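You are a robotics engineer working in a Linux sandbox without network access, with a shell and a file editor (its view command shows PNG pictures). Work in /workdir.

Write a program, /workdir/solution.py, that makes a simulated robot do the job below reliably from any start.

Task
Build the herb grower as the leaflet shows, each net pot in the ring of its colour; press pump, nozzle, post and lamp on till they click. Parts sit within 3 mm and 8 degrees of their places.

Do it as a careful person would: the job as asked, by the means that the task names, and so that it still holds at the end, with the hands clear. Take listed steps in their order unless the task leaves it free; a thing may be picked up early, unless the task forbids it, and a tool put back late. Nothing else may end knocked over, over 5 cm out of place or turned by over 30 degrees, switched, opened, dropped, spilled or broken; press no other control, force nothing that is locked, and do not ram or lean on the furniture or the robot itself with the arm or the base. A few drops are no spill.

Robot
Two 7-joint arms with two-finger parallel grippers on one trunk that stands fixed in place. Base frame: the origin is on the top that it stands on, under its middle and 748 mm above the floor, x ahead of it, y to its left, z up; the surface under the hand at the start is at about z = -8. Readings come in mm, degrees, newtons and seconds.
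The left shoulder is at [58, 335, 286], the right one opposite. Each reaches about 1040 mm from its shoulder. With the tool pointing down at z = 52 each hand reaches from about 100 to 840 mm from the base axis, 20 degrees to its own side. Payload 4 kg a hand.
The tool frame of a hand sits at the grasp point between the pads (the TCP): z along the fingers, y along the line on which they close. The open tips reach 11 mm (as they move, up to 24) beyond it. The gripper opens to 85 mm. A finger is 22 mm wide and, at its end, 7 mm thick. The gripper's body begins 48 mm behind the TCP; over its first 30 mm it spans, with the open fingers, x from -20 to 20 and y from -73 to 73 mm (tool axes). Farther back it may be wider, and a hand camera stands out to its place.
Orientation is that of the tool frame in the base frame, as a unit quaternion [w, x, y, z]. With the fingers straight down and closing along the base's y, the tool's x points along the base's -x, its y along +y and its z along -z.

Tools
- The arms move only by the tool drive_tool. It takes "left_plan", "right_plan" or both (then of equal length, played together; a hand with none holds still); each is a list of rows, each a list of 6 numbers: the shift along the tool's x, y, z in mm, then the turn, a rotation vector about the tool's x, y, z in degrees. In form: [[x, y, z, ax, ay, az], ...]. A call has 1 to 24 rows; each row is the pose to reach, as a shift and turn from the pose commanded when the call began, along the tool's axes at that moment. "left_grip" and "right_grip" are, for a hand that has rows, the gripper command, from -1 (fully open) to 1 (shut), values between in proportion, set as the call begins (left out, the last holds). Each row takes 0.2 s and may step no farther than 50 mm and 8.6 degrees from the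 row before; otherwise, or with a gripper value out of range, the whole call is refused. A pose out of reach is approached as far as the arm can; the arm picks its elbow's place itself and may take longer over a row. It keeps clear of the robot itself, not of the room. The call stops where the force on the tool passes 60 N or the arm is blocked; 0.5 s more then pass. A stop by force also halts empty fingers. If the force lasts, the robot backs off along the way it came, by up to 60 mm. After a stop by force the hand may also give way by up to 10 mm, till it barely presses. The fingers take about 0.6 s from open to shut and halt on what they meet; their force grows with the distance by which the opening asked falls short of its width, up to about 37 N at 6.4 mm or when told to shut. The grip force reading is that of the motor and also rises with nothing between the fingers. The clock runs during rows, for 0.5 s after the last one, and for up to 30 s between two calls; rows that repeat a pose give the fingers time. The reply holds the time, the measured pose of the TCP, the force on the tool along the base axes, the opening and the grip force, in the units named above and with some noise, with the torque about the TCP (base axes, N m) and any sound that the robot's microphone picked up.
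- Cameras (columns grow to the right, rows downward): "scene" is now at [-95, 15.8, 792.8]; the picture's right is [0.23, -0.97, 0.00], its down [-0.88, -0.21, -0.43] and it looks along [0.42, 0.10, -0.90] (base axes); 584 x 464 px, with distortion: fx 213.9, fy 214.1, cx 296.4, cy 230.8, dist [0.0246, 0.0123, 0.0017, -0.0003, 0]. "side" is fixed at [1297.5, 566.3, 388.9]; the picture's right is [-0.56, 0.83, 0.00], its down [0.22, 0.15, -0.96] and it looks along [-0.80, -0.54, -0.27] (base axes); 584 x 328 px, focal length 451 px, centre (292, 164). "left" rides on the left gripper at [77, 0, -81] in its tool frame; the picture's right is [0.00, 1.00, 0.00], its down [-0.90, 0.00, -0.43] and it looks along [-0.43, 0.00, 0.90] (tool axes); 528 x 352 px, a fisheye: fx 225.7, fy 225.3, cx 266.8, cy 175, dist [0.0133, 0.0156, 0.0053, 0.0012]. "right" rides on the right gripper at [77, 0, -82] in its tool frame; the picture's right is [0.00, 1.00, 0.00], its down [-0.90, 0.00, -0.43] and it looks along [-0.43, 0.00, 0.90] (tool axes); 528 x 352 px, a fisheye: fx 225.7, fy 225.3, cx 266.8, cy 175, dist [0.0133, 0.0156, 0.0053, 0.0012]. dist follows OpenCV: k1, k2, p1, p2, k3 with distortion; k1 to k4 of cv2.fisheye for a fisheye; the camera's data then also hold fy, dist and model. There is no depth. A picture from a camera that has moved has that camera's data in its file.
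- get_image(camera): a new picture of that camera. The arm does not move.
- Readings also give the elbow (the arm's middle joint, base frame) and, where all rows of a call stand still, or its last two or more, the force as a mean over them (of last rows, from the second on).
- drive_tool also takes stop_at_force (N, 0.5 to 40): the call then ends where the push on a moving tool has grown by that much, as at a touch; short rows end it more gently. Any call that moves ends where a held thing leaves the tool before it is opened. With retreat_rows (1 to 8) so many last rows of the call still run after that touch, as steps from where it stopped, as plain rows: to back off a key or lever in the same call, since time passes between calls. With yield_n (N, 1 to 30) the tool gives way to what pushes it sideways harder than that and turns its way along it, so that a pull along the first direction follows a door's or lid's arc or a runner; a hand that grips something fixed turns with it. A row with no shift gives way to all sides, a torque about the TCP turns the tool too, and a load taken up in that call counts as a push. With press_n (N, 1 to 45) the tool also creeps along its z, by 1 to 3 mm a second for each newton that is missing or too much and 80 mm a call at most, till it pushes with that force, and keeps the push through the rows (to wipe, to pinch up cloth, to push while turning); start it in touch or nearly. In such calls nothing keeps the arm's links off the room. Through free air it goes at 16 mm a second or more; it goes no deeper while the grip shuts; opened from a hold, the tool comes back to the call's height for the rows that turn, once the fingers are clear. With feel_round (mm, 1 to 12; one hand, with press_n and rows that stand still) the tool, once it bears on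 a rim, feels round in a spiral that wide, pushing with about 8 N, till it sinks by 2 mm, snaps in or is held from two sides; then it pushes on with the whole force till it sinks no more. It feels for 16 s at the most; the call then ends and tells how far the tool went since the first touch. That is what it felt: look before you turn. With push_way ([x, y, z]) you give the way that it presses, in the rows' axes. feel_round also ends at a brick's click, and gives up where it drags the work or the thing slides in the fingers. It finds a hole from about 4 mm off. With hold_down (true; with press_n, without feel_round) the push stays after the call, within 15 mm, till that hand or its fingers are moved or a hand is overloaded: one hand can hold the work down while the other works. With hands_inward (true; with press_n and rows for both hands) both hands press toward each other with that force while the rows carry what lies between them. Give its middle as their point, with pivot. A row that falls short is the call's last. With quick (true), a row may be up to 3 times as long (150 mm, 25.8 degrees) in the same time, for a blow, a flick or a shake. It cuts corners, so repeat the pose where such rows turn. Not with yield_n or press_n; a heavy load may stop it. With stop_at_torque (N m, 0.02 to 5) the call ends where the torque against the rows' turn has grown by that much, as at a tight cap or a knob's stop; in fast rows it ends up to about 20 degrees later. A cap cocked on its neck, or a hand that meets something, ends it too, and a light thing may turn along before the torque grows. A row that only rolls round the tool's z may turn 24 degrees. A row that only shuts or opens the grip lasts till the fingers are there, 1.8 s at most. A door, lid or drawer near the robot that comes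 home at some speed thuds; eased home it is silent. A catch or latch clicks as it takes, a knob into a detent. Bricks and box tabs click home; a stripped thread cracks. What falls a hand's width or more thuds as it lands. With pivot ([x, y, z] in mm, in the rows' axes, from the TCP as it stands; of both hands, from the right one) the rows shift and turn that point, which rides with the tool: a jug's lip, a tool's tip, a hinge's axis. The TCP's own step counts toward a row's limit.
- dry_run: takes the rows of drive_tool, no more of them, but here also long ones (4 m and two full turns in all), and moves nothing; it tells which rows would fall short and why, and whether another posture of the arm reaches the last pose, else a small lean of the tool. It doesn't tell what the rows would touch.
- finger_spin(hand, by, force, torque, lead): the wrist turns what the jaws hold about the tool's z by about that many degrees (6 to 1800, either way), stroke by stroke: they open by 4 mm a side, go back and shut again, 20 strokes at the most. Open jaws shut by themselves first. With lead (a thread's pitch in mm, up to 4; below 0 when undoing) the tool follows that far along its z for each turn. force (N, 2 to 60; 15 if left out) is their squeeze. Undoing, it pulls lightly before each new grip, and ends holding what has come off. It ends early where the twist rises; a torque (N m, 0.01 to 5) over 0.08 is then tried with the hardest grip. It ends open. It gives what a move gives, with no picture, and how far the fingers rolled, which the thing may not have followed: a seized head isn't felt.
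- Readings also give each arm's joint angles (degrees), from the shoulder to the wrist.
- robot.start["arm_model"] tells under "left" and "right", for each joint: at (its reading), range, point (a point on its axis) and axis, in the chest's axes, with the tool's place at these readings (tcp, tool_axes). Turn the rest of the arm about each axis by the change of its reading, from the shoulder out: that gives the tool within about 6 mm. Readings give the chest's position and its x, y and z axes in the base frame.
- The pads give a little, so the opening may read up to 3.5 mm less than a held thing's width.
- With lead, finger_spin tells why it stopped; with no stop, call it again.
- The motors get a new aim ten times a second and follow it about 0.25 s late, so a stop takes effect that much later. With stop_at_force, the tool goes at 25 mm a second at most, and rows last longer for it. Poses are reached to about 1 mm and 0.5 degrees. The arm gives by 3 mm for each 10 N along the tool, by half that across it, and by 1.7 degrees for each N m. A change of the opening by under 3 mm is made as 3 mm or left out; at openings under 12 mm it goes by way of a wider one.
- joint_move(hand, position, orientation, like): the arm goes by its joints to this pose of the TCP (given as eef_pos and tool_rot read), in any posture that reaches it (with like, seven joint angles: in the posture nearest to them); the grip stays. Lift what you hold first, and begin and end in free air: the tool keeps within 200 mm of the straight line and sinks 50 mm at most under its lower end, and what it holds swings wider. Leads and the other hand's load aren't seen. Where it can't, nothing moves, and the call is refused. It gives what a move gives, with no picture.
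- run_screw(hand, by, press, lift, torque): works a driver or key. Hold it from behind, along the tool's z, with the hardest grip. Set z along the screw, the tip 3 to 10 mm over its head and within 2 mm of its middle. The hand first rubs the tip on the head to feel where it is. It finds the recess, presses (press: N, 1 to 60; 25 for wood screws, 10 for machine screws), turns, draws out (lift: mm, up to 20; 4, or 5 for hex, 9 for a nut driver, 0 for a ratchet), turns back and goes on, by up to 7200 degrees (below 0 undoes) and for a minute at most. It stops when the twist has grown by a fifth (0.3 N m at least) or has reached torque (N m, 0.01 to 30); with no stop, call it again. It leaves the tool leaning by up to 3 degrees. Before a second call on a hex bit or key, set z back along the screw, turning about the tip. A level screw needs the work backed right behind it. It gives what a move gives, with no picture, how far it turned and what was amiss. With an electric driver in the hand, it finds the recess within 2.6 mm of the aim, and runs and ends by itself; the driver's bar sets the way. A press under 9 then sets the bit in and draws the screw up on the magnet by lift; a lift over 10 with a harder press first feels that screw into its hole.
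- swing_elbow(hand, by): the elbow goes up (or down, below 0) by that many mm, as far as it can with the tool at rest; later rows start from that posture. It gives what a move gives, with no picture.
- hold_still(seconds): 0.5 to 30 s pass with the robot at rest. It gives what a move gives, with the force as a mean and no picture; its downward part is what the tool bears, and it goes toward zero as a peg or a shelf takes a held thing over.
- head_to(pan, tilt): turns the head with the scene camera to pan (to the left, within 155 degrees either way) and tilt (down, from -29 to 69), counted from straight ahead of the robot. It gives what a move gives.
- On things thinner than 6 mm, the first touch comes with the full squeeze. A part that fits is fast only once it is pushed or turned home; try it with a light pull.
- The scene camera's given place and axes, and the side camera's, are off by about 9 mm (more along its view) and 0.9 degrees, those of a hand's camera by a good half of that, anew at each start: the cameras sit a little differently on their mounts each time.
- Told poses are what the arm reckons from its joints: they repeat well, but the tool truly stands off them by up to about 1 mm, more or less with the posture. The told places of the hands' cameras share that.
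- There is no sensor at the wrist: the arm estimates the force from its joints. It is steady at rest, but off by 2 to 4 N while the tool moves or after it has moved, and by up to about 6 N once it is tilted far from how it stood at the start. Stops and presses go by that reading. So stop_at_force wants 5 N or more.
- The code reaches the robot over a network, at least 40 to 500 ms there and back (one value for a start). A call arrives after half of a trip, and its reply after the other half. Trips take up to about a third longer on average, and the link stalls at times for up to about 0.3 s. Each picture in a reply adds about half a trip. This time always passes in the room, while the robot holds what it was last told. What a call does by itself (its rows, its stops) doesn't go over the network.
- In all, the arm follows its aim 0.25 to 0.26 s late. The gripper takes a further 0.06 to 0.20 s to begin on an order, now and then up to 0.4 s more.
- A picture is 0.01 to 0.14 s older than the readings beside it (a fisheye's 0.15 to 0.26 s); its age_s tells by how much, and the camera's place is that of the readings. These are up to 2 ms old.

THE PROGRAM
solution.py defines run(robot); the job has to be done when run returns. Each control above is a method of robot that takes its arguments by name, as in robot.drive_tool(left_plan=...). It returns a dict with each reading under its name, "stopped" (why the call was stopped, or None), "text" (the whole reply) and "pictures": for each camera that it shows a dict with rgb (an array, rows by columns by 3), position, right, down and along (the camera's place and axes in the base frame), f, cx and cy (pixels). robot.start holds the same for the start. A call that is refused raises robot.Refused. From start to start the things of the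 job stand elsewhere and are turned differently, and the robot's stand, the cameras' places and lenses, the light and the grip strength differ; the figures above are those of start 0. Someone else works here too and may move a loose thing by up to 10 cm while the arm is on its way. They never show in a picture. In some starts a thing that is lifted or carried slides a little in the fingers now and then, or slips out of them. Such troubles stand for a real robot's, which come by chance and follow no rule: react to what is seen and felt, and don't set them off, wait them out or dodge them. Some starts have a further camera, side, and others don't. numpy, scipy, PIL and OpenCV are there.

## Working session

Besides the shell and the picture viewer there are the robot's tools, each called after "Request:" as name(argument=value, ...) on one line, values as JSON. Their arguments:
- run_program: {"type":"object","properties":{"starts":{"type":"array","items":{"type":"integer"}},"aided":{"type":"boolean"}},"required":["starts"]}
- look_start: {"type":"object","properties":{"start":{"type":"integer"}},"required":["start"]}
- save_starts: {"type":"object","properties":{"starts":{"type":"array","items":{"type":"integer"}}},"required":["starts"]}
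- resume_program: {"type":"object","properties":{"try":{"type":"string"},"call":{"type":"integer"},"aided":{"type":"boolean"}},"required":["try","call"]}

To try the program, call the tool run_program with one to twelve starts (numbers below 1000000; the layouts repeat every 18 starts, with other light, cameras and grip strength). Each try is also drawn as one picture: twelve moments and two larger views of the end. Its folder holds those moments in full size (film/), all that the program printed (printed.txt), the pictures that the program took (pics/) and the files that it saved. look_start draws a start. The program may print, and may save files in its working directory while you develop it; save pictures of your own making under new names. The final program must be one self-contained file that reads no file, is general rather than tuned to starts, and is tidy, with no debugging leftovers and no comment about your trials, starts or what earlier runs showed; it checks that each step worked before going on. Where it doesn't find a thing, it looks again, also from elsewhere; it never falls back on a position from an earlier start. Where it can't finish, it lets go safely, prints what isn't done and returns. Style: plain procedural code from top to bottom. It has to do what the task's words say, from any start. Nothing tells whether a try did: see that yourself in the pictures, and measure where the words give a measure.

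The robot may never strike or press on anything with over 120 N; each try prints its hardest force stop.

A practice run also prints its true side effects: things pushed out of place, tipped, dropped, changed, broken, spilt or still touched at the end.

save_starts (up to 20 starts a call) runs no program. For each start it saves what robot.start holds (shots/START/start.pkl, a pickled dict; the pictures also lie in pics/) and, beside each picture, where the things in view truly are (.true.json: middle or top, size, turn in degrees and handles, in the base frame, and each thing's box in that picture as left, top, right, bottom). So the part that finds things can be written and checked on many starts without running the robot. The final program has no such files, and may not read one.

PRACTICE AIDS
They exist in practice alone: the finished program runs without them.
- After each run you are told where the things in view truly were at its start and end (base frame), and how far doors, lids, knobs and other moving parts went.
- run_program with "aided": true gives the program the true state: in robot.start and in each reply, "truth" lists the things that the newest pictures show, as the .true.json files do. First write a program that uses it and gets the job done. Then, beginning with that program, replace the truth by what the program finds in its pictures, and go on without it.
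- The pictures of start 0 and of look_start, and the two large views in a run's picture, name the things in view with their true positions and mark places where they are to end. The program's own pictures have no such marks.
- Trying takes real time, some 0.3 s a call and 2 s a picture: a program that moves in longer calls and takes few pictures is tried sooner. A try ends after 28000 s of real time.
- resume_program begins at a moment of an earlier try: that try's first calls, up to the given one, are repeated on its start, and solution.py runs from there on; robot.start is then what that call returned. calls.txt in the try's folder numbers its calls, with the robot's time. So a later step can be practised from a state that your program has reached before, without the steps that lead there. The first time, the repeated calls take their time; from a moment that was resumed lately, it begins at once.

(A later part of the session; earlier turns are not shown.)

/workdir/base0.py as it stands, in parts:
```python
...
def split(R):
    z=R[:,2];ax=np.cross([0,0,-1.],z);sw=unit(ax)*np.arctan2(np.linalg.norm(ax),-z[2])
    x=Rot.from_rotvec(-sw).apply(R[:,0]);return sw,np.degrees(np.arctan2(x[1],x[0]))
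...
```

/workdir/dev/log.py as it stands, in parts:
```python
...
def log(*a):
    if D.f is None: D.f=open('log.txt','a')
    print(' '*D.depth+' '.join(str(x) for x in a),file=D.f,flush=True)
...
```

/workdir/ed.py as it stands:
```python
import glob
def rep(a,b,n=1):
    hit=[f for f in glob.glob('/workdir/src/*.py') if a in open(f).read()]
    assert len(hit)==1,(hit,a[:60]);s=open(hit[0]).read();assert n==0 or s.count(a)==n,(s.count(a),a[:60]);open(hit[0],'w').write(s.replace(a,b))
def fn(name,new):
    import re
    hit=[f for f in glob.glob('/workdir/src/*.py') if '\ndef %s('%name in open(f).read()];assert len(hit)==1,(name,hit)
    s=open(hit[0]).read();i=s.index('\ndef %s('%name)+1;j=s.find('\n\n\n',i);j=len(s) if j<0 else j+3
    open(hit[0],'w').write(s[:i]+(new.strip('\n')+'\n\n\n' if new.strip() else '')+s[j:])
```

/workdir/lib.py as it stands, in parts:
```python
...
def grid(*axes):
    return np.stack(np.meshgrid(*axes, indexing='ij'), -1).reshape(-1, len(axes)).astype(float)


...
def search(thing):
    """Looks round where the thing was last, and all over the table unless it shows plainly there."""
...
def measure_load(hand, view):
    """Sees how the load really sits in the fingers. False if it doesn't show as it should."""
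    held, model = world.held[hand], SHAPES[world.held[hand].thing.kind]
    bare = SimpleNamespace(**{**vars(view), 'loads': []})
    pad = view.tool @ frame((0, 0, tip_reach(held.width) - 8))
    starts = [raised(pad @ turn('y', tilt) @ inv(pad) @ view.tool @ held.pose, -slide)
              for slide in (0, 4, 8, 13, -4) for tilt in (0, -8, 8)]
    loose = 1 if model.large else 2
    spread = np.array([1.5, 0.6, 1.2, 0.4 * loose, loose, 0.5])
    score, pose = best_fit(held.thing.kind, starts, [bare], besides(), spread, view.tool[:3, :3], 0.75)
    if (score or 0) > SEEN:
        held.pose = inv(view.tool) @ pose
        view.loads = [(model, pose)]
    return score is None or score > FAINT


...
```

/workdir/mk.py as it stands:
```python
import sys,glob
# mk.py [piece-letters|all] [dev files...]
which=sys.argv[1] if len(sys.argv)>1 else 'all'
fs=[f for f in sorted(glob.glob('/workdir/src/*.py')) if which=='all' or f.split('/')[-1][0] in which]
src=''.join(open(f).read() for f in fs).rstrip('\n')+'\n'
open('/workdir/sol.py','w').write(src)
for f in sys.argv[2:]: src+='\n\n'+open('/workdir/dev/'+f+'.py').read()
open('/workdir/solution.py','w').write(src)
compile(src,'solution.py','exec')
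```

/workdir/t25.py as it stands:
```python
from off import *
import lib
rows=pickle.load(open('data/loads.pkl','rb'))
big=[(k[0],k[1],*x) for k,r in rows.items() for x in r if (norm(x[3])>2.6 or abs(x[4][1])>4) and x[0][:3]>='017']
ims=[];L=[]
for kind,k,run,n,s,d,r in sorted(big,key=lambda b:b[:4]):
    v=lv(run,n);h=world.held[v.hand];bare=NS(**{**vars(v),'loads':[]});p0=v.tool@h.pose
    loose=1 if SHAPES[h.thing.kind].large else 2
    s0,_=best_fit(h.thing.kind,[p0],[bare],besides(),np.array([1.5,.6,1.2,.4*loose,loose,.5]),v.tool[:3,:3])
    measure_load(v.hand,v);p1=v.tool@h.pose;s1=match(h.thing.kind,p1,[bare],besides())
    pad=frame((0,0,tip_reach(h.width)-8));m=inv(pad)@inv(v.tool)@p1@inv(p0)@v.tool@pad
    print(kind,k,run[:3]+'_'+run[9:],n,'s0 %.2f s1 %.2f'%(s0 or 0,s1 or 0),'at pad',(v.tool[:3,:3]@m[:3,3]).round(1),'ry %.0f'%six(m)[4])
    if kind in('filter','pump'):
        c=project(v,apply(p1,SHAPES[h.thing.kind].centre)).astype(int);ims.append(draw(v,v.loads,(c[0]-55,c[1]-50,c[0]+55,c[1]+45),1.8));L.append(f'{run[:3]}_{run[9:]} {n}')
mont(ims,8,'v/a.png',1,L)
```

```bash
cd /workdir && cat src/f_plan.py
```

```text
# ---------------------------------------------------------------- planning grips

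GRIPS = {       # yaw, width, point of contact, depth of the tips past it, their lowest z, range of tilts
    'pump': [(90, 42, (0, 0, 20), 7, 3, 0, 150), (0, 32, (0, 0, 22), 7, 3, 0, 90),
             (90, 42, (0, 0, 15), 0, -9, 60, 180), (0, 32, (0, 0, 15), 0, -9, 60, 180)],
    'nozzle': [(0, 28, (0, 0, 19), 9, 2, 0, 30), (0, 28, (0, 0, 18), 3, 0, 0, 180),
               (0, 18.2, (0, 0, 3), 4, -20, 105, 180)],
    'float': [(0, 8, (0, 0, 73), 9, 0, 0, 45), (0, 26.8, (0, 0, 13), 4, 2, 0, 120),
              (0, 6.4, (0, 0, 37), 5, 0, 60, 120), (0, 8, (0, 0, 72), 3, 0, 60, 120)],
    'filter': [(0, 34, (0, 0, 25), 8, 2, 0, 30), (0, 34, (0, 0, 18), 0, 0, 0, 180),
               (90, 18, (0, 0, 18), 2, 0, 0, 180)],
    'deck': [(90, 10, (0, 2, 20), 6.5, 13.5, 0, 45)],
    'pot': [(0, 34.6, (0, 0, 39), 3.3, 35.7, 0, 15), (0, 41, (0, 0, 33), 8, 0, 0, 180),
            (0, 26.4, (0, 0, 7), 4, -20, 105, 180)],
    'pellet': [(0, 22.6, (0, 0, 46), 5, 40, 0, 30), (0, 22.6, (0, 0, 32), 2, 0, 0, 180)],
    'dome': [(0, 42, (0, 0, 13), 7, 3, 0, 180)],
    'cap': [(0, 34, (0, 0, 14), 4.5, 9.5, 0, 22), (0, 34, (0, 0, 14), 3, 0, 0, 180),
            (0, 34, (0, 0, 10), 2.5, -20, 150, 150)],
    'post': [(0, 20, (0, 0, 163), 12, 0, 0, 8), (90, 26, (0, 0, 163), 12, 0, 0, 8),
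             (90, 26, (0, 0, 115), 5, 0, 0, 105), (0, 20, (0, 0, 115), 6, 0, 0, 105),
             (90, 26, (0, 0, 135), -1, 0, 0, 75)],
    'lamp': [(90, 24.8, (0, -3, 14), 8, 4, 0, 45), (90, 24.8, (0, -3, 12), 3, -9, 120, 180)]}
TILTS = (0, 8, 15, 22, 30, 45, 60, 75, 90, 105, 120, 135, 150, 180)
PRESS_ON = {'pump': (30.6, 15), 'nozzle': (22.6, 0), 'post': (193.6, 0), 'lamp': (22.4, 0)}     # z, opening
LET_FALL = {'pellet': 2}          # let go this far over the seat, as the fingers don't fit in
ROOMS = {1: 5, 2: 3, 3: 1.8, 5: 0.8, 8: 0.3, 13: 0}     # what it costs to have only so much room
MAP_CORNER, MAP_SIZE = np.array([-300, -1000]), (1500, 2000)
REGRIP_COST = 3


def grips(kind):
    """The ways to hold a part: the tool's pose in the part's frame and the width."""
    ways = []
    for yaw, width, point, depth, lowest, least, most in GRIPS[family(kind)]:
        for tilt in sorted({sign * tilt for tilt in TILTS if least <= tilt <= most for sign in (-1, 1)}):
            sine, cosine = abs(np.sin(np.radians(tilt))), np.cos(np.radians(tilt))
            above = SHAPES[kind].corners[:, 2].max() - point[2]
            if above * cosine > 50 and above * sine < 55:       # the part's top would meet the palm
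                continue
            lift = max(0, lowest + 11 * sine + depth * cosine - point[2])
            for flip in (0, 180) if len(symmetries(kind)) == 1 else (0,):
                pose = raised(pointing(point, yaw + flip, tilt), lift) @ frame((0, 0, depth - tip_reach(width)))
                ways.append(SimpleNamespace(pose=pose, width=width))
    return ways


def symmetries(kind):
    step = 10 if family(kind) in ROUND else 360 if kind in ('deck', 'lamp') else 180
    return np.array([turn('z', yaw) for yaw in range(0, 360, step)])


def hand_points(gap):
    """Points on the surface of the hand, in the tool frame."""
    clouds = []
    for number, box in enumerate(hand_boxes(gap)):
        spacing = 4.5 if number < 4 else 8 if number < 8 else 14 if number < 11 else 30
        points = grid(*[np.linspace(low, high, int((high - low) / spacing) + 2) for low, high in box])
        clouds.append(points[np.isclose(points[:, :, None], box).any((1, 2))])
    return np.concatenate(clouds)


def height_map(things):
    """The height of whatever stands on each square millimetre of the table."""
    heights = np.full(MAP_SIZE, world.table, np.float32)
    for x, y in [(0, 0), (60, 330), (60, -330)] - MAP_CORNER:       # the robot's own columns
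        cv2.circle(heights, (int(y), int(x)), 60, 200, -1)
    for thing in things:
        corners = apply(thing.pose, SHAPES[thing.kind].corners)[:, :2] - MAP_CORNER
        (x0, y0), (x1, y1) = np.clip([corners.min(0), corners.max(0) + 2], 0, MAP_SIZE).astype(int)
        patch = heights[x0:x1, y0:y1]
        places = grid(range(x0, x1), range(y0, y1)) + MAP_CORNER
        patch[:] = np.maximum(patch, tops(SHAPES[thing.kind].solids, thing.pose, places).reshape(patch.shape))
    return heights


def widened(heights, margin):
    form = cv2.MORPH_ELLIPSE if margin < 15 else cv2.MORPH_RECT
    return cv2.dilate(heights, cv2.getStructuringElement(form, (2 * margin + 1,) * 2))


def sunk(heights, points):
    """How far the deepest of each set of points lies under the height map."""
    cells = (points[..., :2] - MAP_CORNER + 0.5).astype(int).clip(0, np.array(MAP_SIZE) - 1)
    return (heights[cells[..., 0], cells[..., 1]] - points[..., 2]).max(-1)


def arm_sunk(heights, hand, tools):
    """How far the arm's links would dip into the height map at these tool poses."""
    arm = posture(hand, tools)
    links = np.r_[np.linspace(arm.wrist, arm.elbow, 6), np.linspace(arm.elbow, arm.shoulder, 9)[:-2]]
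    return sunk(widened(heights, 55), np.moveaxis(links, 0, -2) - 72 * UP)


def rate_poses(heights, tools, widths, steepest=0.42):
    """For tool poses (..., grips, 4, 4): what each costs either hand, and the room round the fingers."""
    lean, slant = angle(tools[..., :3, 2], -UP), abs(tools[..., 2, 1])
    costs = []
    for hand in SIDES:
        effort = np.maximum(strain(hand, tools), strain(hand, raised(tools, 100)))
        free = (lean < 98) & (slant < steepest) & (effort < 1) & (arm_sunk(heights, hand, tools) < 0)
        flat = np.diag([1, 1, 0.15, 1])
        failed = sum(alike(flat @ tools, flat @ pose, 28) for pose in world.failures[hand])
        costs.append(np.where(free, 3 * effort ** 2 + lean / 40 + 10 * slant + 4 * failed, np.inf))
    room, crowding = np.zeros(lean.shape), np.full(lean.shape, np.inf)
    clear = np.isfinite(costs).any(0)
    clouds = {width: hand_points(width + 5) for width in set(widths)}
    for margin, cost in ROOMS.items():
        wide = widened(heights, margin)
        for index in zip(*np.nonzero(clear)):
            clear[index] = sunk(wide, apply(tools[index], clouds[widths[index[-1]]])) < -1
        room[clear], crowding[clear] = margin, cost
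    return np.array(costs) + crowding, room


def free_spots(thing, heights, near):
    """A few roomy places on the table, not far from near."""
    cells = np.ix_(MAP_X - MAP_CORNER[0], MAP_Y - MAP_CORNER[1])
    room = CELL * ndimage.distance_transform_edt(world.table_top & (heights[cells] < world.table + 2)).ravel()
    places = grid(MAP_X, MAP_Y)
    reach = norm(np.c_[places[:, 0] - 60, abs(places[:, 1]) - 330], axis=1)
    merit = room.clip(0, 130) - 0.1 * norm(places - near[:2], axis=1) - 0.5 * (abs(reach - 440) - 100).clip(0)
    merit[room < min(SHAPES[thing.kind].radius, 100) + 20] = -np.inf
    spots = []
    while len(spots) < 4 and np.isfinite(merit.max()):
        spots.append(places[merit.argmax()])
        merit[norm(places - spots[-1], axis=1) < 110] = -np.inf
    return spots


def plan_move(thing, seat, held=None, drags=()):
    """How to take the thing to its seat, or else to a free spot from which it can go there.

    Without a seat it is only put out of the way. With held it is in that grip already.
    With drags it is first dragged in the best of these ways.
    """
    kind, heights = thing.kind, height_map(besides(thing))
    ways = [SimpleNamespace(pose=inv(held.pose), width=held.width)] if held else grips(kind)
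    holds, widths = np.array([way.pose for way in ways]), [way.width for way in ways]

    def rate(poses):
        return rate_poses(heights, np.array(poses)[..., None, :, :] @ holds, widths, 0.8 if SHAPES[kind].large else 0.42)

    turns = symmetries(kind)[::3 if drags and family(kind) in ROUND else 1]
    if held:
        taking = np.array([[[0 if hand == held.hand else np.inf]] for hand in SIDES])
        take_room = np.zeros((1, 1))
    else:
        poses = [frame(drag.shift) @ thing.pose for drag in drags] or [thing.pose]
        taking, take_room = rate(np.concatenate([pose @ turns for pose in poses]))
        taking += np.repeat([drag.cost for drag in drags] or [0], len(turns))[:, None]
        taking += np.array([0.5 * (hand in world.parked) for hand in SIDES])[:, None, None]
    ends, ending, end_room = np.zeros((0, 4, 4)), taking[:, :0], take_room[:0]
    if seat:
        ends = raised(seat.base.pose @ seat.pose, LET_FALL.get(kind, 0)) @ turns
        ending, end_room = rate(ends)
        lean = angle(holds[:, :3, 2], -UP)
        ending += np.where(lean < 32, lean / (3 if kind in PRESS_ON else 15), np.inf)
    seats = len(ends)

    def total():
        return taking.min(1, keepdims=True) + ending

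    spots = free_spots(thing, heights, thing.last_pose[:3, 3])
    if spots and total().min(initial=np.inf) > REGRIP_COST + 1:
        stops = np.array([resting(kind, turn('z', yaw) @ attitude, spot, world.table) for spot in spots
                          for attitude in rests(kind) if attitude[2, 2] > -0.2 for yaw in range(0, 360, 30)])
        stops = stops[:, None] @ turns[::max(1, len(turns) // 2)]
        stopping, stop_room = rate(stops)
        lying = 2.0 * (stops[:, :1, 2, 2:3] < 0.9)
        onward, via = ending.min(1, initial=np.inf), stopping + lying
        for _ in range(2 if seat and not held else 0):      # up to two stops on the way
            leaving = (stopping + onward[:, None, None]).min((0, 2, 3))
            via = stopping + lying + REGRIP_COST + leaving[:, None, None]
            onward = np.minimum(onward, via.min((1, 2)))
        ends = np.r_[ends, stops.reshape(-1, 4, 4)]
        ending = np.concatenate([ending, via.reshape(2, -1, len(ways)) + 10 * bool(held)], 1)
        end_room = np.r_[end_room, stop_room.reshape(-1, len(ways))]
    if np.isinf(total()).all():
        return None
    hand, end, way = np.unravel_index(total().argmin(), ending.shape)
    start = taking[hand, :, way].argmin()
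    if drags:
        return drags[start // len(turns)]
    seat = seat if end < seats else None
    return SimpleNamespace(
        thing=thing, hand=list(SIDES)[hand], grip=turns[start] @ holds[way], width=widths[way], seat=seat,
        end=inv(seat.base.pose if seat else frame()) @ ends[end] @ inv(turns[start]), cost=total().min(),
        take_gap=widths[way] + 5 + take_room[start, way], end_gap=widths[way] + 5 + end_room[end, way])


def destination(plan):
    return plan.seat.base.pose @ plan.end if plan.seat else plan.end


def safe_heights(hand, poses, gap):
    """The heights of the TCP at which arm, hand and load pass over everything, for each pose."""
    held, heights = world.held[hand], height_map(besides())
    points = hand_points(gap)
    if held:
        points = np.r_[points, apply(held.pose, SHAPES[held.thing.kind].points)]
    unseen = 240 if any(SHAPES[thing.kind].large for thing in lost()) else 88
    ceiling = np.maximum(widened(heights, 16) + 14, world.table + unseen)
    poses = np.array([raised(pose, sunk(ceiling, apply(pose, points))) for pose in poses])
    for _ in range(3):
        poses[:, 2, 3] += arm_sunk(heights, hand, poses).clip(0, 50)
    return poses[:, 2, 3]


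def plan_drag(thing, seat):
    """How to pull a thing that no grip can reach into the open, with the finger tips on its top."""
    model, heights = SHAPES[thing.kind], height_map(besides(thing))
    points, centre = apply(thing.pose, model.points), middle(thing)
    places = centre[:2] + grid(*2 * [np.linspace(-0.3, 0.3, 5) * model.radius])
    spots = np.c_[places, tops(model.solids, thing.pose, places)]
    spot = spots[(spots[:, 2] - 0.15 * norm(places - centre[:2], axis=1)).argmax()]
    tools = np.array([raised(pointing(spot, yaw, tilt) @ frame((0, 0, -tip_reach(0))), 4 * abs(tilt) / 30)
                      for yaw, tilt in grid(range(0, 360, 15), (0, -15, 15, -30, 30))])
    shifts = [turn('z', yaw)[:3, 0] * length for yaw, length in grid(range(0, 360, 20), (18, 35, 60))]
    costs, _ = rate_poses(heights, np.array([tools] + [frame(shift) @ tools for shift in shifts]), [-5] * len(tools))
    room = ndimage.distance_transform_edt(heights < points[:, 2].min() + 5).clip(0, 25)
    drags = []
    for shift, cost in zip(shifts, np.moveaxis(costs[:, :1] + costs[:, 1:], 1, 0)):
        path = np.linspace(0, shift, 7)[:, None]
        rubbing = (sunk(heights, (points + path)[..., None, :]) > 1.5).mean(1)
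        falls = sunk(heights, centre[None] + shift) < points[:, 2].min() - centre[2] - 25
        if np.isfinite(cost.min()) and rubbing.max() <= rubbing[0] + 0.03 and on_table(centre + 1.5 * shift) and not falls:
            hand, tool = np.unravel_index(cost.argmin(), cost.shape)
            crowding = sunk(-room, (points + shift)[:, None] * (1, 1, 0)).mean()
            drags.append(SimpleNamespace(thing=thing, hand=list(SIDES)[hand], touch=tools[tool], shift=shift,
                                         cost=cost.min() + 0.05 * norm(shift) + 0.5 * crowding + 50 * rubbing.mean()))
    return drags and (plan_move(thing, seat, drags=drags) or min(drags, key=lambda drag: drag.cost))
```

```bash
cd /workdir && python - <<'E'
from ed import *
rep("for slide in (0, 4, 8, 13, -4) for tilt","for slide in (0, 4, 8, 13) for tilt")
E
python mk.py all log && time python t25.py
```

```text
dome 1 017_25 766 s0 0.70 s1 0.90 at pad [ 0.3 -0.2 -4.3] ry -0
dome 1 017_25 1026 s0 0.74 s1 0.89 at pad [-0.2 -0.1 -4.8] ry -0
dome 1 017_28 381 s0 0.67 s1 0.76 at pad [ 0.1 -1.  -0.8] ry -9
dome 1 017_28 399 s0 0.68 s1 0.76 at pad [-1.2 -1.1 -3.1] ry -2
dome 1 018_49 393 s0 0.60 s1 0.65 at pad [ 0.6  0.9 -0. ] ry -8
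dome 1 019_2 1062 s0 0.55 s1 0.61 at pad [ 0.4 -1.  -0.1] ry -9
dome 1 020_80 410 s0 0.39 s1 0.78 at pad [ 0.6  0.5 -4.3] ry -1
dome 2 017_28 384 s0 0.68 s1 0.68 at pad [ 0.5 -0.3 -0.5] ry -0
filter 1 019_1 396 s0 0.60 s1 0.60 at pad [ 0.6 -0.9  1.2] ry 2
filter 1 020_73 203 s0 0.43 s1 0.62 at pad [-1.6 -0.7  1. ] ry -10
filter 1 020_73 255 s0 0.48 s1 0.58 at pad [-0.3  0.2  1. ] ry -7
filter 1 020_73 303 s0 0.56 s1 0.63 at pad [-0.3 -1.1  0.9] ry -10
filter 1 020_73 324 s0 0.64 s1 0.64 at pad [-0.8  0.3  0.9] ry -1
filter 2 019_1 399 s0 0.65 s1 0.73 at pad [ 0.7  0.7 -0.4] ry -7
filter 2 020_73 163 s0 0.71 s1 0.71 at pad [0.1 0.2 0.5] ry 1
filter 2 020_73 206 s0 0.62 s1 0.78 at pad [ 1.4  0.3 -0.2] ry 9
filter 2 020_73 258 s0 0.82 s1 0.82 at pad [0.7 0.1 0. ] ry 5
filter 2 020_73 306 s0 0.53 s1 0.59 at pad [ -0.1  -4.  -11.9] ry 5
float 2 017_29 148 s0 0.74 s1 0.74 at pad [-0.1 -0.6  0.4] ry 0
lamp 1 019_9 815 s0 0.69 s1 0.77 at pad [-0.2 -0.4 -3. ] ry -1
lamp 1 020_82 494 s0 0.44 s1 0.75 at pad [-0.3  0.6 -2.7] ry -2
nozzle 1 019_1 190 s0 0.63 s1 0.63 at pad [ 0.1 -0.5  1. ] ry 1
nozzle 1 019_32 134 s0 0.75 s1 0.90 at pad [-1.   0.5 -3.3] ry -6
pellet 1 017_28 325 s0 0.78 s1 0.78 at pad [-0.7 -0.  -1. ] ry 1
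pellet 1 019_2 451 s0 0.74 s1 0.82 at pad [ 1.6 -2.3 -3. ] ry 1
pellet 2 020_82 302 s0 0.71 s1 0.79 at pad [-1.8  0.9 -3.8] ry 1
post 1 020_77 418 s0 0.64 s1 0.71 at pad [ 0.3 -0.9 -2.1] ry 1
pump 1 017_28 45 s0 0.48 s1 0.61 at pad [ -1.6  -1.5 -11.9] ry -1
pump 1 018_49 93 s0 0.76 s1 0.76 at pad [ 0.4 -0.1 -0.9] ry -4
pump 1 020_73 46 s0 0.23 s1 0.55 at pad [ 0.3 -1.2 -4.1] ry -8
pump 1 020_80 48 s0 0.74 s1 0.79 at pad [ 0.6 -2.4 -3.6] ry 7
pump 1 020_82 48 s0 0.66 s1 0.66 at pad [-0.5 -1.7  0.9] ry 5
pump 2 018_43 53 s0 0.71 s1 0.78 at pad [0.2 1.2 0.3] ry 6
pump 2 020_82 51 s0 0.61 s1 0.75 at pad [-0.2 -1.4 -1.2] ry -4
real	0m3.850s
user	0m3.645s
sys	0m0.072s
```

```bash
cd /workdir && d=$(ls -d runs/020*73*) && awk '/=====.*filter/{p=1} /=====.*deck/{p=0} p' $d/log.txt | grep -v "^ *drive\|^ *>\?travel" | cut -c1-170 | head -120
```

```text
===== filter call 151 table -3.2
<plan_move filter PLAN filter left cost 2.6 seat True gaps 34/52/44 from [755.0 123.8 37.3 |-5.2 -14.1 y-20.4] to [424.0 25.9 41.7 |10.7 -10.5 y45.5]  
>take PLAN filter left cost 2.6 seat True gaps 34/52/44 from [755.0 123.8 37.3 |-5.2 -14.1 y-20.4] to [424.0 25.9 41.7 |10.7 -10.5 y45.5]
 #152 316.8s drive l n12 [755.3 122.9 97.8 |-5.4 -13.7 y-20.4] F [-1.3 -0.8  2.4] gap 84.7/0  
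 view 153 left
 <track filter 0.85 0.85 [759.8 121.6 -3.2 |-0.0 -0.0 y-20.3] d[-0.8 -0.4 0.0 |0.0 0.0 y0.1] 
 <track post 0.55 0.55 [511.9 265.3 6.8 |56.8 69.8 y50.9] d[-2.7 0.0 1.0 |0.0 1.0 y0.0] 
 <track red pot 0.71 0.71 [707.4 66.1 -3.2 |0.0 -0.0 y0.5] d[-0.6 0.4 0.0 |-0.0 0.0 y0.0] 
 <track yellow pot 0.80 0.80 [791.7 202.1 -3.2 |-0.0 0.0 y5.8] d[-1.1 0.4 -0.0 |-0.0 -0.0 y0.2] 
 <track pellet 0.82 0.82 [669.8 102.2 -3.2 |-0.0 -0.0 y-4.4] d[-0.2 0.0 0.0 |0.0 0.0 y0.8] 
 <track dome 0.79 0.79 [706.7 144.2 -3.2 |-0.0 -0.0 y-4.1] d[-0.9 -0.1 0.0 |0.0 -0.0 y0.5] 
 #154 318.6s drive l n3 [754.0 123.9 92.3 |-5.3 -14.2 y-20.5] F [-0.7 -1.4  3.5] gap 52.8/0  
 #155 322.1s drive l n14 [753.7 124.0 37.1 |-5.3 -14.2 y-20.4] F [-2.3 -0.9  1.1] gap 52.8/0  
 view 156 left
 <track filter 0.78 0.78 [759.4 121.8 -3.2 |-0.0 0.0 y-20.4] d[-0.4 0.0 0.0 |0.0 0.0 y-0.1] 
 #157 323.7s drive l n1 [753.8 123.9 37.6 |-5.3 -14.2 y-20.5] F [-2.4 -0.9  1.3] gap 33.8/18  
 #158 325.9s drive l n6 [753.7 123.9 125.7 |-5.3 -14.2 y-20.5] F [-2.4 -0.8  0.3] gap 33.8/19  
<take True  
>put PLAN filter left cost 2.6 seat True gaps 34/52/44 from hand to [424.0 25.9 41.7 |10.7 -10.5 y45.5]
 #159 329.4s drive l n12 [424.2 25.1 126.6 |10.8 -10.7 y45.3] F [0.8 0.2 0.4] gap 33.8/18  
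 view 160 left
 <measure_load left True 0.71 [428.6 28.6 86.3 |-0.7 0.5 y45.5] in tool d [-0.1  0.6 -0.5] rot [-0.  -0.8 -0.1] 
 <track tank 0.72 0.72 [455.2 56.5 -3.3 |0.0 -0.0 y45.4] d[0.1 -0.7 -0.5 |0.0 -0.0 y-0.0] 
 #161 331.1s drive l n3 [424.0 25.9 126.2 |11.5 -11.0 y45.3] F [-0.7 -0.4  0.9] gap 33.8/18  
 #162 333.1s drive l n6 [423.9 26.3 56.8 |11.5 -11.0 y45.3] F [-1.  -0.7  1.2] gap 33.8/19  
 view 163 left
 <measure_load left True 0.80 [431.8 32.7 20.7 |2.7 -3.5 y45.7] in tool d [ 3.8  0.3 -3.1] rot [-0.5  4.5 -0.5] 
 <track tank 0.64 0.64 [454.6 56.5 -3.1 |0.0 -0.0 y45.4] d[-0.3 0.4 0.2 |0.0 -0.0 y0.0] 
 #164 334.8s drive l n3 [423.7 24.7 50.3 |8.9 -7.7 y45.0] F [-2.  -0.8  1.3] gap 33.8/18  
 #165 335.9s drive l n2 [422.8 24.7 49.7 |8.9 -7.9 y45.0] F [-0.6  0.7  2.8] gap 33.8/18  
 #166 337.4s drive l n8 [422.3 24.7 49.7 |8.8 -8.0 y45.2] F [-0.7  0.2  2.3] gap 33.8/18  STOP row 4 (left hand): touch
 #167 338.7s drive l n3 [422.9 25.3 53.6 |8.6 -7.6 y44.7] F [-1.3 -2.1  0.7] gap 33.8/18  
 view 168 left
 <measure_load left True 0.77 [429.5 30.9 16.8 |1.3 -2.3 y45.4] in tool d [ 0.6 -0.3  0.1] rot [-0.6  2.6 -0.4] 
 <track tank 0.63 0.63 [454.4 56.5 -3.3 |0.0 -0.0 y45.4] d[-0.2 0.2 -0.2 |0.0 -0.0 y-0.0] 
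 #169 340.5s drive l n3 [422.7 24.3 50.2 |7.2 -5.0 y44.5] F [-3.   1.5  2.3] gap 33.8/18  
 #170 341.6s drive l n2 [422.4 25.3 50.0 |7.3 -4.9 y44.4] F [-2.8  0.8  1.8] gap 33.8/19  
 #171 343.0s drive l n8 [422.5 25.3 50.0 |7.3 -4.9 y44.4] F [-4.1  0.5  2.2] gap 33.8/18  STOP row 4 (left hand): touch
 #172 344.3s drive l n3 [422.4 25.4 53.9 |7.5 -5.5 y44.6] F [-2.8 -0.3  0.6] gap 33.8/18  
 view 173 left
 <measure_load left True 0.72 [427.7 30.0 16.9 |-1.0 0.3 y45.6] in tool d [ 0.2  0.2 -0.1] rot [-0.5 -1.1 -0.2] 
 <track tank 0.58 0.58 [454.5 56.8 -3.2 |0.0 -0.0 y45.5] d[0.2 0.1 0.1 |0.0 -0.0 y0.1] 
 #174 346.2s drive l n3 [424.6 25.0 50.0 |8.1 -5.9 y44.5] F [-3.6 -1.5  1.2] gap 33.8/18  
 #175 347.6s drive l n8 [424.5 25.0 50.0 |8.1 -5.9 y44.5] F [-4.  -1.5  2. ] gap 33.8/18  STOP row 4 (left hand): touch
 #176 348.9s drive l n3 [423.4 24.7 53.1 |8.5 -5.7 y44.5] F [-2.6 -1.7  0.7] gap 33.8/18  
 view 177 left
 <measure_load left True 0.79 [430.3 31.4 18.6 |0.9 -0.9 y45.7] in tool d [ 2.1 -0.1 -2. ] rot [-0.2  1.3 -0.2] 
 <track tank 0.55 0.55 [454.6 56.7 -3.3 |0.0 -0.0 y45.4] d[0.0 -0.1 -0.1 |0.0 -0.0 y-0.0] 
 #178 350.7s drive l n3 [421.8 24.5 50.2 |7.4 -5.1 y44.1] F [-0.1  1.   6.4] gap 33.8/18  
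 #179 351.8s drive l n2 [420.7 23.1 50.1 |7.5 -5.1 y44.2] F [0.9 2.4 6.9] gap 33.8/19  
 #180 353.2s drive l n9 [419.6 22.8 50.4 |7.4 -4.9 y43.9] F [-1.  -0.5  3.5] gap 33.8/18  STOP row 3 (left hand): touch
 #181 354.5s drive l n3 [421.1 23.8 51.2 |8.0 -4.7 y44.4] F [-1.7 -1.9  2.8] gap 33.8/19  
 view 182 left
 <measure_load left True 0.74 [429.2 30.7 16.9 |2.1 -3.0 y45.9] in tool d [ 0.7  0.6 -0.3] rot [-0.8  3.4 -0.5] 
 <track tank 0.56 0.56 [454.5 56.4 -3.2 |0.0 -0.0 y45.5] d[-0.3 -0.1 0.1 |0.0 -0.0 y0.0] 
 #183 356.3s drive l n3 [423.4 25.5 49.9 |5.7 -1.8 y44.0] F [ 0.  -0.8  6. ] gap 33.8/18  
 #184 357.4s drive l n2 [423.2 25.5 49.9 |5.4 -2.0 y43.9] F [ 1.5 -2.5  5. ] gap 33.8/18  
 #185 358.8s drive l n9 [422.2 25.3 50.3 |5.5 -1.9 y43.8] F [-1.3 -1.6  4.5] gap 33.8/19  STOP row 3 (left hand): touch
 #186 360.3s drive l n3 [420.3 24.2 51.5 |5.9 -1.7 y43.9] F [ 0.4 -1.6  3.5] gap 33.8/18  
 view 187 left
 <measure_load left True 0.70 [425.2 28.6 16.2 |-2.1 2.2 y45.8] in tool d [-1.  -0.1  0.4] rot [ 0.  -3.1 -0.1] 
 <track tank 0.55 0.55 [454.3 56.6 -3.1 |0.0 -0.0 y45.4] d[0.0 0.3 0.1 |0.0 -0.0 y-0.1] 
 #188 362.3s drive l n3 [421.4 22.9 50.4 |8.2 -3.8 y43.7] F [-2.9  1.   9.5] gap 33.8/18  
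 #189 363.6s drive l n9 [421.6 23.0 50.4 |8.3 -3.7 y43.6] F [-0.9  0.9  2.7] gap 33.8/18  STOP row 3 (left hand): touch
 #190 365.6s drive l n5 [421.9 23.7 119.8 |8.3 -3.7 y43.6] F [-1.4  0.   1.2] gap 33.8/18  
 #191 370.7s drive l n16 [399.8 540.5 329.4 |-0.2 -0.2 y-49.8] F [-1.8 -2.5 -0.2] gap 33.8/19  
 #192 375.3s drive r n18 [405.2 66.7 193.4 |0.0 0.3 y180.0] F [-1.  -0.6 -0.6] gap 85.1/0  
 view 193 right
 #194 379.1s drive r n12 [436.9 105.5 193.1 |-0.3 -0.4 y99.9] F [-0.2  0.6 -0.4] gap 85.1/0  
 view 195 right
 #196 382.5s drive r n10 [474.3 92.1 194.6 |0.3 -0.0 y40.1] F [ 1.   0.8 -0.8] gap 85.1/0  
 view 197 right
 #198 386.9s drive r n15 [463.4 32.5 193.6 |0.3 -0.0 y-60.1] F [ 0.2  0.2 -0.5] gap 85.1/0  
 #199 388.9s swing r n0 [463.7 32.6 193.8 |0.1 -0.1 y-60.0] F [-0.2  1.4 -1.2] gap 85.1/0  
 view 200 right
 <track tank 0.58 0.58 [454.2 57.1 -3.1 |0.0 -0.0 y45.3] d[0.3 0.5 -0.0 |0.0 -0.0 y-0.1] 
 <track post 0.67 0.67 [512.3 266.6 6.8 |57.8 69.0 y50.0] d[1.3 0.0 -0.5 |0.0 -0.8 y0.0] 
 <track cap 0.83 0.83 [628.7 28.9 -3.2 |0.0 0.0 y-8.9] d[-0.4 0.0 -0.0 |0.0 -0.0 y1.4] 
 <track purple pot 0.73 0.73 [423.3 -141.0 -3.2 |0.0 -0.0 y2.8] d[-1.3 0.7 -0.0 |0.0 -0.0 y-0.1] 
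 <track red pot 0.69 0.69 [706.7 65.4 -3.2 |0.0 -0.0 y0.2] d[-0.7 -0.6 0.0 |0.0 -0.0 y-0.3] 
 <sits_right float True 0.71 0.56 
 <track pellet 0.84 0.84 [540.9 -69.9 -3.2 |0.0 -0.0 y9.1] d[-0.4 0.3 0.0 |0.0 -0.0 y-2.3] 
 <track pellet 0.88 0.88 [511.1 -132.1 -3.2 |-0.0 0.0 y5.5] d[-0.4 -0.4 -0.0 |0.0 -0.0 y0.5] 
 <track pellet 0.86 0.86 [566.7 -39.0 -3.2 |-0.0 -0.0 y3.6] d[-0.2 0.6 0.0 |0.0 0.0 y-1.6] 
 <track pellet 0.76 0.76 [668.7 101.7 -3.2 |-0.0 -0.0 y-7.2] d[-1.0 -0.6 0.0 |-0.0 0.0 y-2.8] 
 <track dome 0.73 0.73 [563.7 159.7 -3.2 |0.0 -0.0 y13.2] d[-0.6 -0.1 0.0 |0.0 -0.0 y-4.2] 
 <track dome 0.59 0.59 [706.2 143.9 -3.2 |-0.0 -0.0 y-2.2] d[-0.4 -0.3 0.0 |0.0 0.0 y1.9] 
 <track dome 0.66 0.66 [609.5 121.1 -3.2 |0.0 -0.0 y-2.6] d[-0.7 -0.6 0.0 |0.0 -0.0 y-1.8] 
<put False  cpu4.8
===== filter call 200 table -3.2
<plan_move filter PLAN filter left cost 1.6 seat True gaps 34/39/47 from hand to [421.4 24.9 35.9 |7.9 -4.0 y43.5]  
>put PLAN filter left cost 1.6 seat True gaps 34/39/47 from hand to [421.4 24.9 35.9 |7.9 -4.0 y43.5]
 #201 395.1s drive r n18 [399.6 -540.4 330.5 |-0.2 -0.1 y50.1] F [0.5 0.2 0.5] gap 85.1/0  
 #202 399.5s drive l n16 [418.6 24.6 118.4 |7.7 -4.0 y43.1] F [-2.9 -0.9  1.8] gap 33.8/18  
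 view 203 left
 <measure_load left True 0.62 [420.7 26.8 83.7 |-7.3 7.6 y45.2] in tool d [-2.4 -0.6 -0.3] rot [ -0.  -10.3   0.2] 
 <track tank 0.68 0.68 [454.2 56.5 -3.1 |0.0 -0.0 y45.4] d[-0.4 -0.4 0.0 |0.0 -0.0 y0.1] 
 #204 401.4s drive l n4 [422.0 23.7 118.5 |15.0 -11.5 y43.6] F [-1.2 -2.3  2.1] gap 33.8/19  
 #205 403.3s drive l n6 [421.2 23.9 50.5 |15.3 -11.2 y43.6] F [-0.8 -1.3  2.6] gap 33.8/18  
 view 206 left
 <measure_load left True 0.78 [431.3 32.9 17.7 |6.2 -6.8 y45.0] in tool d [ 1.8  0.8 -0.1] rot [-0.5  9.3 -0.2] 
 <track tank 0.63 0.63 [454.3 56.5 -3.0 |0.0 -0.0 y45.3] d[0.1 -0.1 0.1 |0.0 -0.0 y-0.1] 
 #207 405.4s drive l n4 [422.0 23.1 48.6 |9.3 -4.9 y43.6] F [ 0.1 -1.2  3.7] gap 33.8/18  
 #208 406.5s drive l n2 [421.8 24.2 47.9 |9.0 -4.9 y43.6] F [ 0.3 -2.6  3. ] gap 33.8/19  
 #209 408.3s drive l n8 [421.4 25.5 43.1 |9.2 -4.7 y43.6] F [-1.2 -2.   3.7] gap 33.8/18  STOP row 5 (left hand): touch
 >press left 37.08 11
  #210 409.4s drive l n2 [421.8 25.2 43.1 |9.2 -5.0 y43.8] F [-2.7 -1.1  9. ] gap 33.8/18  
  #211 410.6s drive l n2 [421.9 25.1 43.0 |9.2 -5.1 y43.8] F [-4.2  0.2 15.3] gap 33.8/18  
  #212 411.7s drive l n2 [422.4 25.0 43.2 |9.2 -5.0 y43.8] F [-1.8 -1.6  5.5] gap 33.8/19  
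 <press None  
 #213 413.1s drive l n3 [421.8 24.0 50.6 |9.0 -4.0 y43.6] F [-1.1 -1.7  0.2] gap 33.8/18  
 view 214 left
 <measure_load left True 0.72 [427.3 30.0 15.2 |0.1 0.4 y45.4] in tool d [ 0.  -0.6  0.9] rot [ 0.1  0.  -0. ] 
 <track tank 0.42 0.42 [451.8 56.1 -3.2 |0.0 -0.0 y43.9] d[-2.1 1.5 -0.2 |-0.0 -0.0 y-1.4] 
 #215 414.9s drive l n3 [419.3 23.8 48.2 |9.2 -4.9 y42.3] F [0.  0.4 4.2] gap 33.8/18  
 #216 416.7s drive l n8 [418.5 23.6 43.2 |9.1 -4.7 y42.1] F [-2.6 -0.2  3.7] gap 33.8/19  STOP row 6 (left hand): touch
 >press left 37.69 11
  #217 417.8s drive l n2 [418.7 23.7 43.1 |8.9 -5.0 y42.1] F [-2.5 -0.5  8.2] gap 33.8/18  
  #218 418.9s drive l n2 [418.7 23.7 43.0 |8.8 -5.1 y42.1] F [-4.1  0.7 14.4] gap 33.8/19  
  #219 420.1s drive l n2 [418.8 24.0 43.1 |8.9 -4.9 y42.1] F [-1.9 -1.8  4.2] gap 33.8/18  
```

View /workdir/v/a.png

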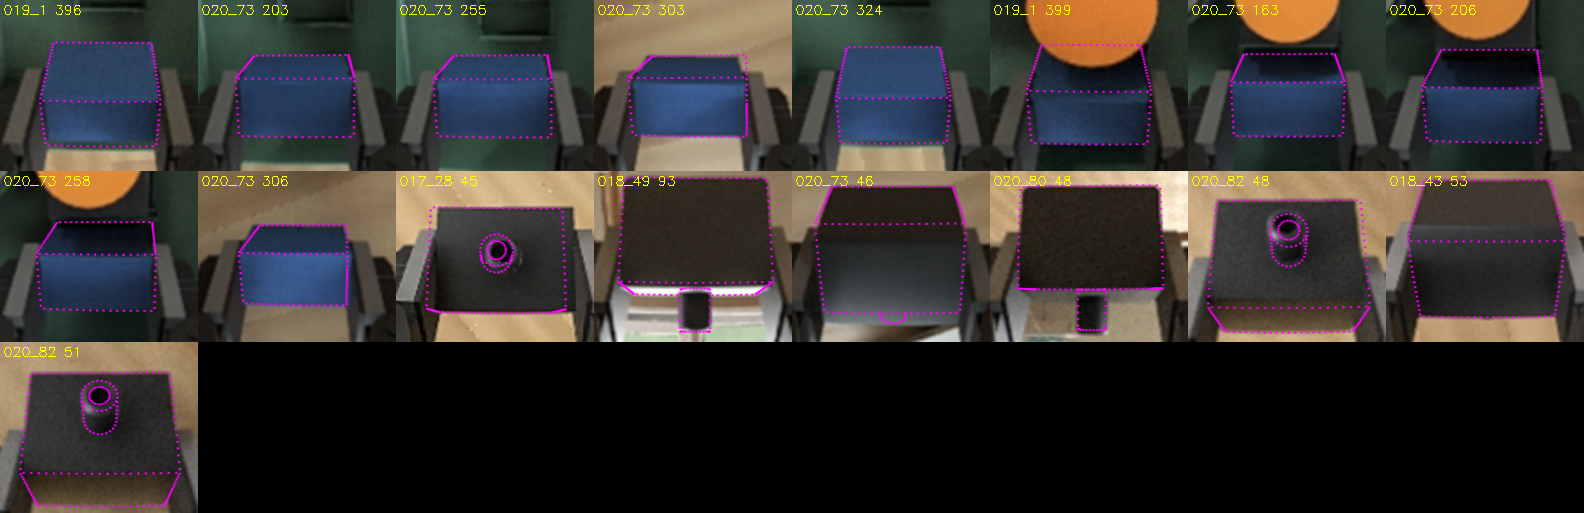

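```bash
cd /workdir && python - <<'E'
from ed import *
rep("for slide in (0, 4, 8, 13) for tilt in (0, -8, 8)]","for slide, tilt in [(0, 0), *grid((4, 8, 13), (0, -8, 8))]]")
E
python mk.py all log && python t25.py
```

```text
dome 1 017_25 766 s0 0.70 s1 0.90 at pad [ 0.3 -0.2 -4.3] ry -0
dome 1 017_25 1026 s0 0.74 s1 0.89 at pad [-0.2 -0.1 -4.8] ry -0
dome 1 017_28 381 s0 0.67 s1 0.77 at pad [-1.9 -1.6 -3.1] ry -1
dome 1 017_28 399 s0 0.68 s1 0.76 at pad [-1.2 -1.1 -3.1] ry -2
dome 1 018_49 393 s0 0.60 s1 0.60 at pad [0.4 0.2 0. ] ry -2
dome 1 019_2 1062 s0 0.55 s1 0.55 at pad [ 0.  -0.3  0.1] ry -2
dome 1 020_80 410 s0 0.39 s1 0.78 at pad [ 0.6  0.5 -4.3] ry -1
dome 2 017_28 384 s0 0.68 s1 0.68 at pad [ 0.5 -0.3 -0.5] ry -0
filter 1 019_1 396 s0 0.60 s1 0.60 at pad [ 0.6 -0.9  1.2] ry 2
filter 1 020_73 203 s0 0.43 s1 0.43 at pad [-0.4  0.1 -0.1] ry 1
filter 1 020_73 255 s0 0.48 s1 0.48 at pad [ 0.2  0.3 -0. ] ry -2
filter 1 020_73 303 s0 0.56 s1 0.56 at pad [-0.2 -0.2 -0.3] ry -1
filter 1 020_73 324 s0 0.64 s1 0.64 at pad [-0.8  0.3  0.9] ry -1
filter 2 019_1 399 s0 0.65 s1 0.76 at pad [-1.1 -0.6 -2.8] ry -8
filter 2 020_73 163 s0 0.71 s1 0.71 at pad [0.1 0.2 0.5] ry 1
filter 2 020_73 206 s0 0.62 s1 0.74 at pad [ 0.1 -0.7 -4. ] ry 8
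filter 2 020_73 258 s0 0.82 s1 0.82 at pad [0.7 0.1 0. ] ry 5
filter 2 020_73 306 s0 0.53 s1 0.59 at pad [ -0.1  -4.  -11.9] ry 5
float 2 017_29 148 s0 0.74 s1 0.74 at pad [-0.1 -0.6  0.4] ry 0
lamp 1 019_9 815 s0 0.69 s1 0.77 at pad [-0.2 -0.4 -3. ] ry -1
lamp 1 020_82 494 s0 0.44 s1 0.75 at pad [-0.3  0.6 -2.7] ry -2
nozzle 1 019_1 190 s0 0.63 s1 0.63 at pad [ 0.1 -0.5  1. ] ry 1
nozzle 1 019_32 134 s0 0.75 s1 0.90 at pad [-1.   0.5 -3.3] ry -6
pellet 1 017_28 325 s0 0.78 s1 0.78 at pad [-0.7 -0.  -1. ] ry 1
pellet 1 019_2 451 s0 0.74 s1 0.82 at pad [ 1.6 -2.3 -3. ] ry 1
pellet 2 020_82 302 s0 0.71 s1 0.79 at pad [-1.8  0.9 -3.8] ry 1
post 1 020_77 418 s0 0.64 s1 0.71 at pad [ 0.3 -0.9 -2.1] ry 1
pump 1 017_28 45 s0 0.48 s1 0.61 at pad [ -1.6  -1.5 -11.9] ry -1
pump 1 018_49 93 s0 0.76 s1 0.76 at pad [ 0.4 -0.1 -0.9] ry -4
pump 1 020_73 46 s0 0.23 s1 0.55 at pad [ 0.3 -1.2 -4.1] ry -8
pump 1 020_80 48 s0 0.74 s1 0.79 at pad [ 0.6 -2.4 -3.6] ry 7
pump 1 020_82 48 s0 0.66 s1 0.66 at pad [-0.5 -1.7  0.9] ry 5
pump 2 018_43 53 s0 0.71 s1 0.71 at pad [ 0.3  1.  -1.1] ry -0
pump 2 020_82 51 s0 0.61 s1 0.61 at pad [-0.1 -0.2  0. ] ry 0
```

```bash
cd /workdir && python - <<'E'
from ed import *
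rep("for slide, tilt in [(0, 0), *grid((4, 8, 13), (0, -8, 8))]]","for slide in (0, 4, 8, 13) for tilt in (0, -8, 8)]")
import glob,re
for run,n in [('017*_28',399),('019*_2',451),('020*_82',302),('020*_77',418),('019*_9',815),('020*_80',48),('018*_49',393),('020*_82',51)]:
    d=glob.glob('runs/'+run.replace('*_','*start'))
    if not d: d=[x for x in glob.glob('runs/'+run.split('*')[0]+'*') if re.search(r'\D'+run.split('_')[1]+'$',x)]
    L=open(d[0]+'/log.txt').read().split('\n')
    i=next(k for k,l in enumerate(L) if 'view %d '%n in l)
    print('-----',d[0],n)
    for l in L[i:i+18]:
        if 'measure_load' in l or 'STOP' in l or 'heard' in l or '<put' in l or 'snap' in l: print(l[:150])
        if '<put' in l: break
E
```

```text
----- runs/017_start28 399
 <measure_load left True 0.76 [491.4 97.8 107.3 |-0.6 1.8 y106.0] in tool d [-1.4  0.7  3.1] rot [-0. -2. -0.] 
 <measure_load left True 0.83 [494.1 99.2 97.7 |0.2 0.8 y106.0] in tool d [ 0.1  0.3 -0.1] rot [ 0.1 -0.7 -0. ] 
<put True  
----- runs/019_start2 451
 <measure_load right True 0.75 [530.5 -194.7 99.4 |1.1 1.5 y146.3] in tool d [-2.7  0.   3.1] rot [0.5 1.8 0. ] 
 <measure_load right True 0.70 [529.8 -193.7 88.7 |0.3 -0.0 y146.2] in tool d [-0.6  0.3  0.3] rot [-0.   0.2 -0. ] 
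<put True  
----- runs/020_start82 302
 <measure_load right True 0.79 [521.8 -12.6 81.4 |0.2 -1.3 y-133.3] in tool d [-1.6 -0.2  3.8] rot [ 0.3  1.  -0. ] 
<put True  
----- runs/020_start77 418
 <measure_load left True 0.71 [520.2 -376.2 86.2 |-1.6 -0.0 y0.4] in tool d [-0.7 -0.4  2.6] rot [0.1 1.4 0.1] 
 <measure_load left True 0.71 [517.5 -373.4 17.8 |-0.4 0.3 y-0.0] in tool d [1.  0.1 0.4] rot [-0.   0.6 -0.1] 
<put True  
----- runs/019_start9 815
 <measure_load left True 0.77 [418.5 70.3 236.0 |-0.3 1.5 y103.8] in tool d [-0.3  0.1  3.8] rot [ 0.  -1.  -0.3] 
 STOP SYNTHETIC DROP lamp [410.0 112.0 235.4 |0.2 0.3 y104.4]
<put False  
----- runs/020_start80 48
 <measure_load right True 0.79 [490.8 -464.7 76.6 |6.5 -0.1 y-0.3] in tool d [0.8 0.7 4.4] rot [0.4 6.5 0.1] 
 <measure_load right True 0.74 [488.8 -465.4 10.0 |0.2 0.3 y-0.1] in tool d [-0.6  0.  -0.2] rot [0.3 0.1 0. ] 
 #53 135.1s drive r n10 [488.5 -449.7 23.9 |-51.5 -0.5 y90.4] F [-0.9 -0.6  5. ] gap 42.1/47  STOP row 9 (right hand): touch
<put True  
----- runs/018_start49 393
 <measure_load right True 0.65 [397.0 -11.3 108.5 |-8.6 -0.8 y-4.8] in tool d [0.9 0.6 0.1] rot [-0.3 -8.3 -0. ] 
 <measure_load right True 0.82 [395.2 -8.7 94.1 |0.2 0.2 y-4.7] in tool d [ 0.3 -0.5  0.1] rot [ 0.1 -0.1  0. ] 
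<put True  
----- runs/020_start82 51
 <measure_load left True 0.75 [438.2 -249.2 9.8 |4.0 -2.3 y-29.8] in tool d [-0.6 -0.5  2.4] rot [-0.2 -4.3 -0. ] 
 #53 124.4s drive l n10 [449.5 -228.9 18.8 |-52.5 29.2 y-120.3] F [5.3 2.3 5.6] gap 42.0/36  STOP row 9 (left hand): touch
<put True  
```

```bash
cd /workdir && python mk.py all && awk 'length>120{print FILENAME": "FNR": "length": "$0}' src/*.py; wc solution.py; python - <<'E'
import ast,collections,re
s=open('solution.py').read();t=ast.parse(s)
top=[n.name for n in t.body if isinstance(n,ast.FunctionDef)]+[x.id for n in t.body if isinstance(n,ast.Assign) for g in n.targets for x in ast.walk(g) if isinstance(x,ast.Name)]
loads=collections.Counter(n.id for n in ast.walk(t) if isinstance(n,ast.Name) and isinstance(n.ctx,ast.Load))
print('unused top',[n for n in top if not loads[n]])
for f in [n for n in t.body if isinstance(n,ast.FunctionDef)]:
    st={n.id for n in ast.walk(f) if isinstance(n,ast.Name) and isinstance(n.ctx,ast.Store)}|{a.arg for a in f.args.args}
    ld={n.id for n in ast.walk(f) if isinstance(n,ast.Name) and isinstance(n.ctx,ast.Load)}
    u=st-ld-{'_'}
    sh=st&set(top)
    if u or sh: print(f.name,'unused',u,'shadows',sh)
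print([ (f.name,f.end_lineno-f.lineno) for f in t.body if isinstance(f,ast.FunctionDef) and f.end_lineno-f.lineno>32])
E
```

```text
src/e_find.py: 55: 122:                 shades[colour] += list(np.maximum(shade(view, points, colour), 0.35 - 0.35 * shade(view, points, 'wood')))
src/f_plan.py: 141: 121:         return rate_poses(heights, np.array(poses)[..., None, :, :] @ holds, widths, 0.8 if SHAPES[kind].large else 0.42)
src/f_plan.py: 226: 123:         if np.isfinite(cost.min()) and rubbing.max() <= rubbing[0] + 0.03 and on_table(centre + 1.5 * shift) and not falls:
src/h_main.py: 14: 121:     steps += [(kind, deck, at + (z,)) for kind, z in (('pot', -20.3), ('pellet', -16.3), ('dome', 14.7)) for at in RINGS]
 1674 10601 82102 solution.py
unused top ['run']
resting unused set() shadows {'place'}
guesses unused set() shadows {'place'}
plan_move unused set() shadows {'drag'}
[('guesses', 33), ('plan_move', 58)]
```

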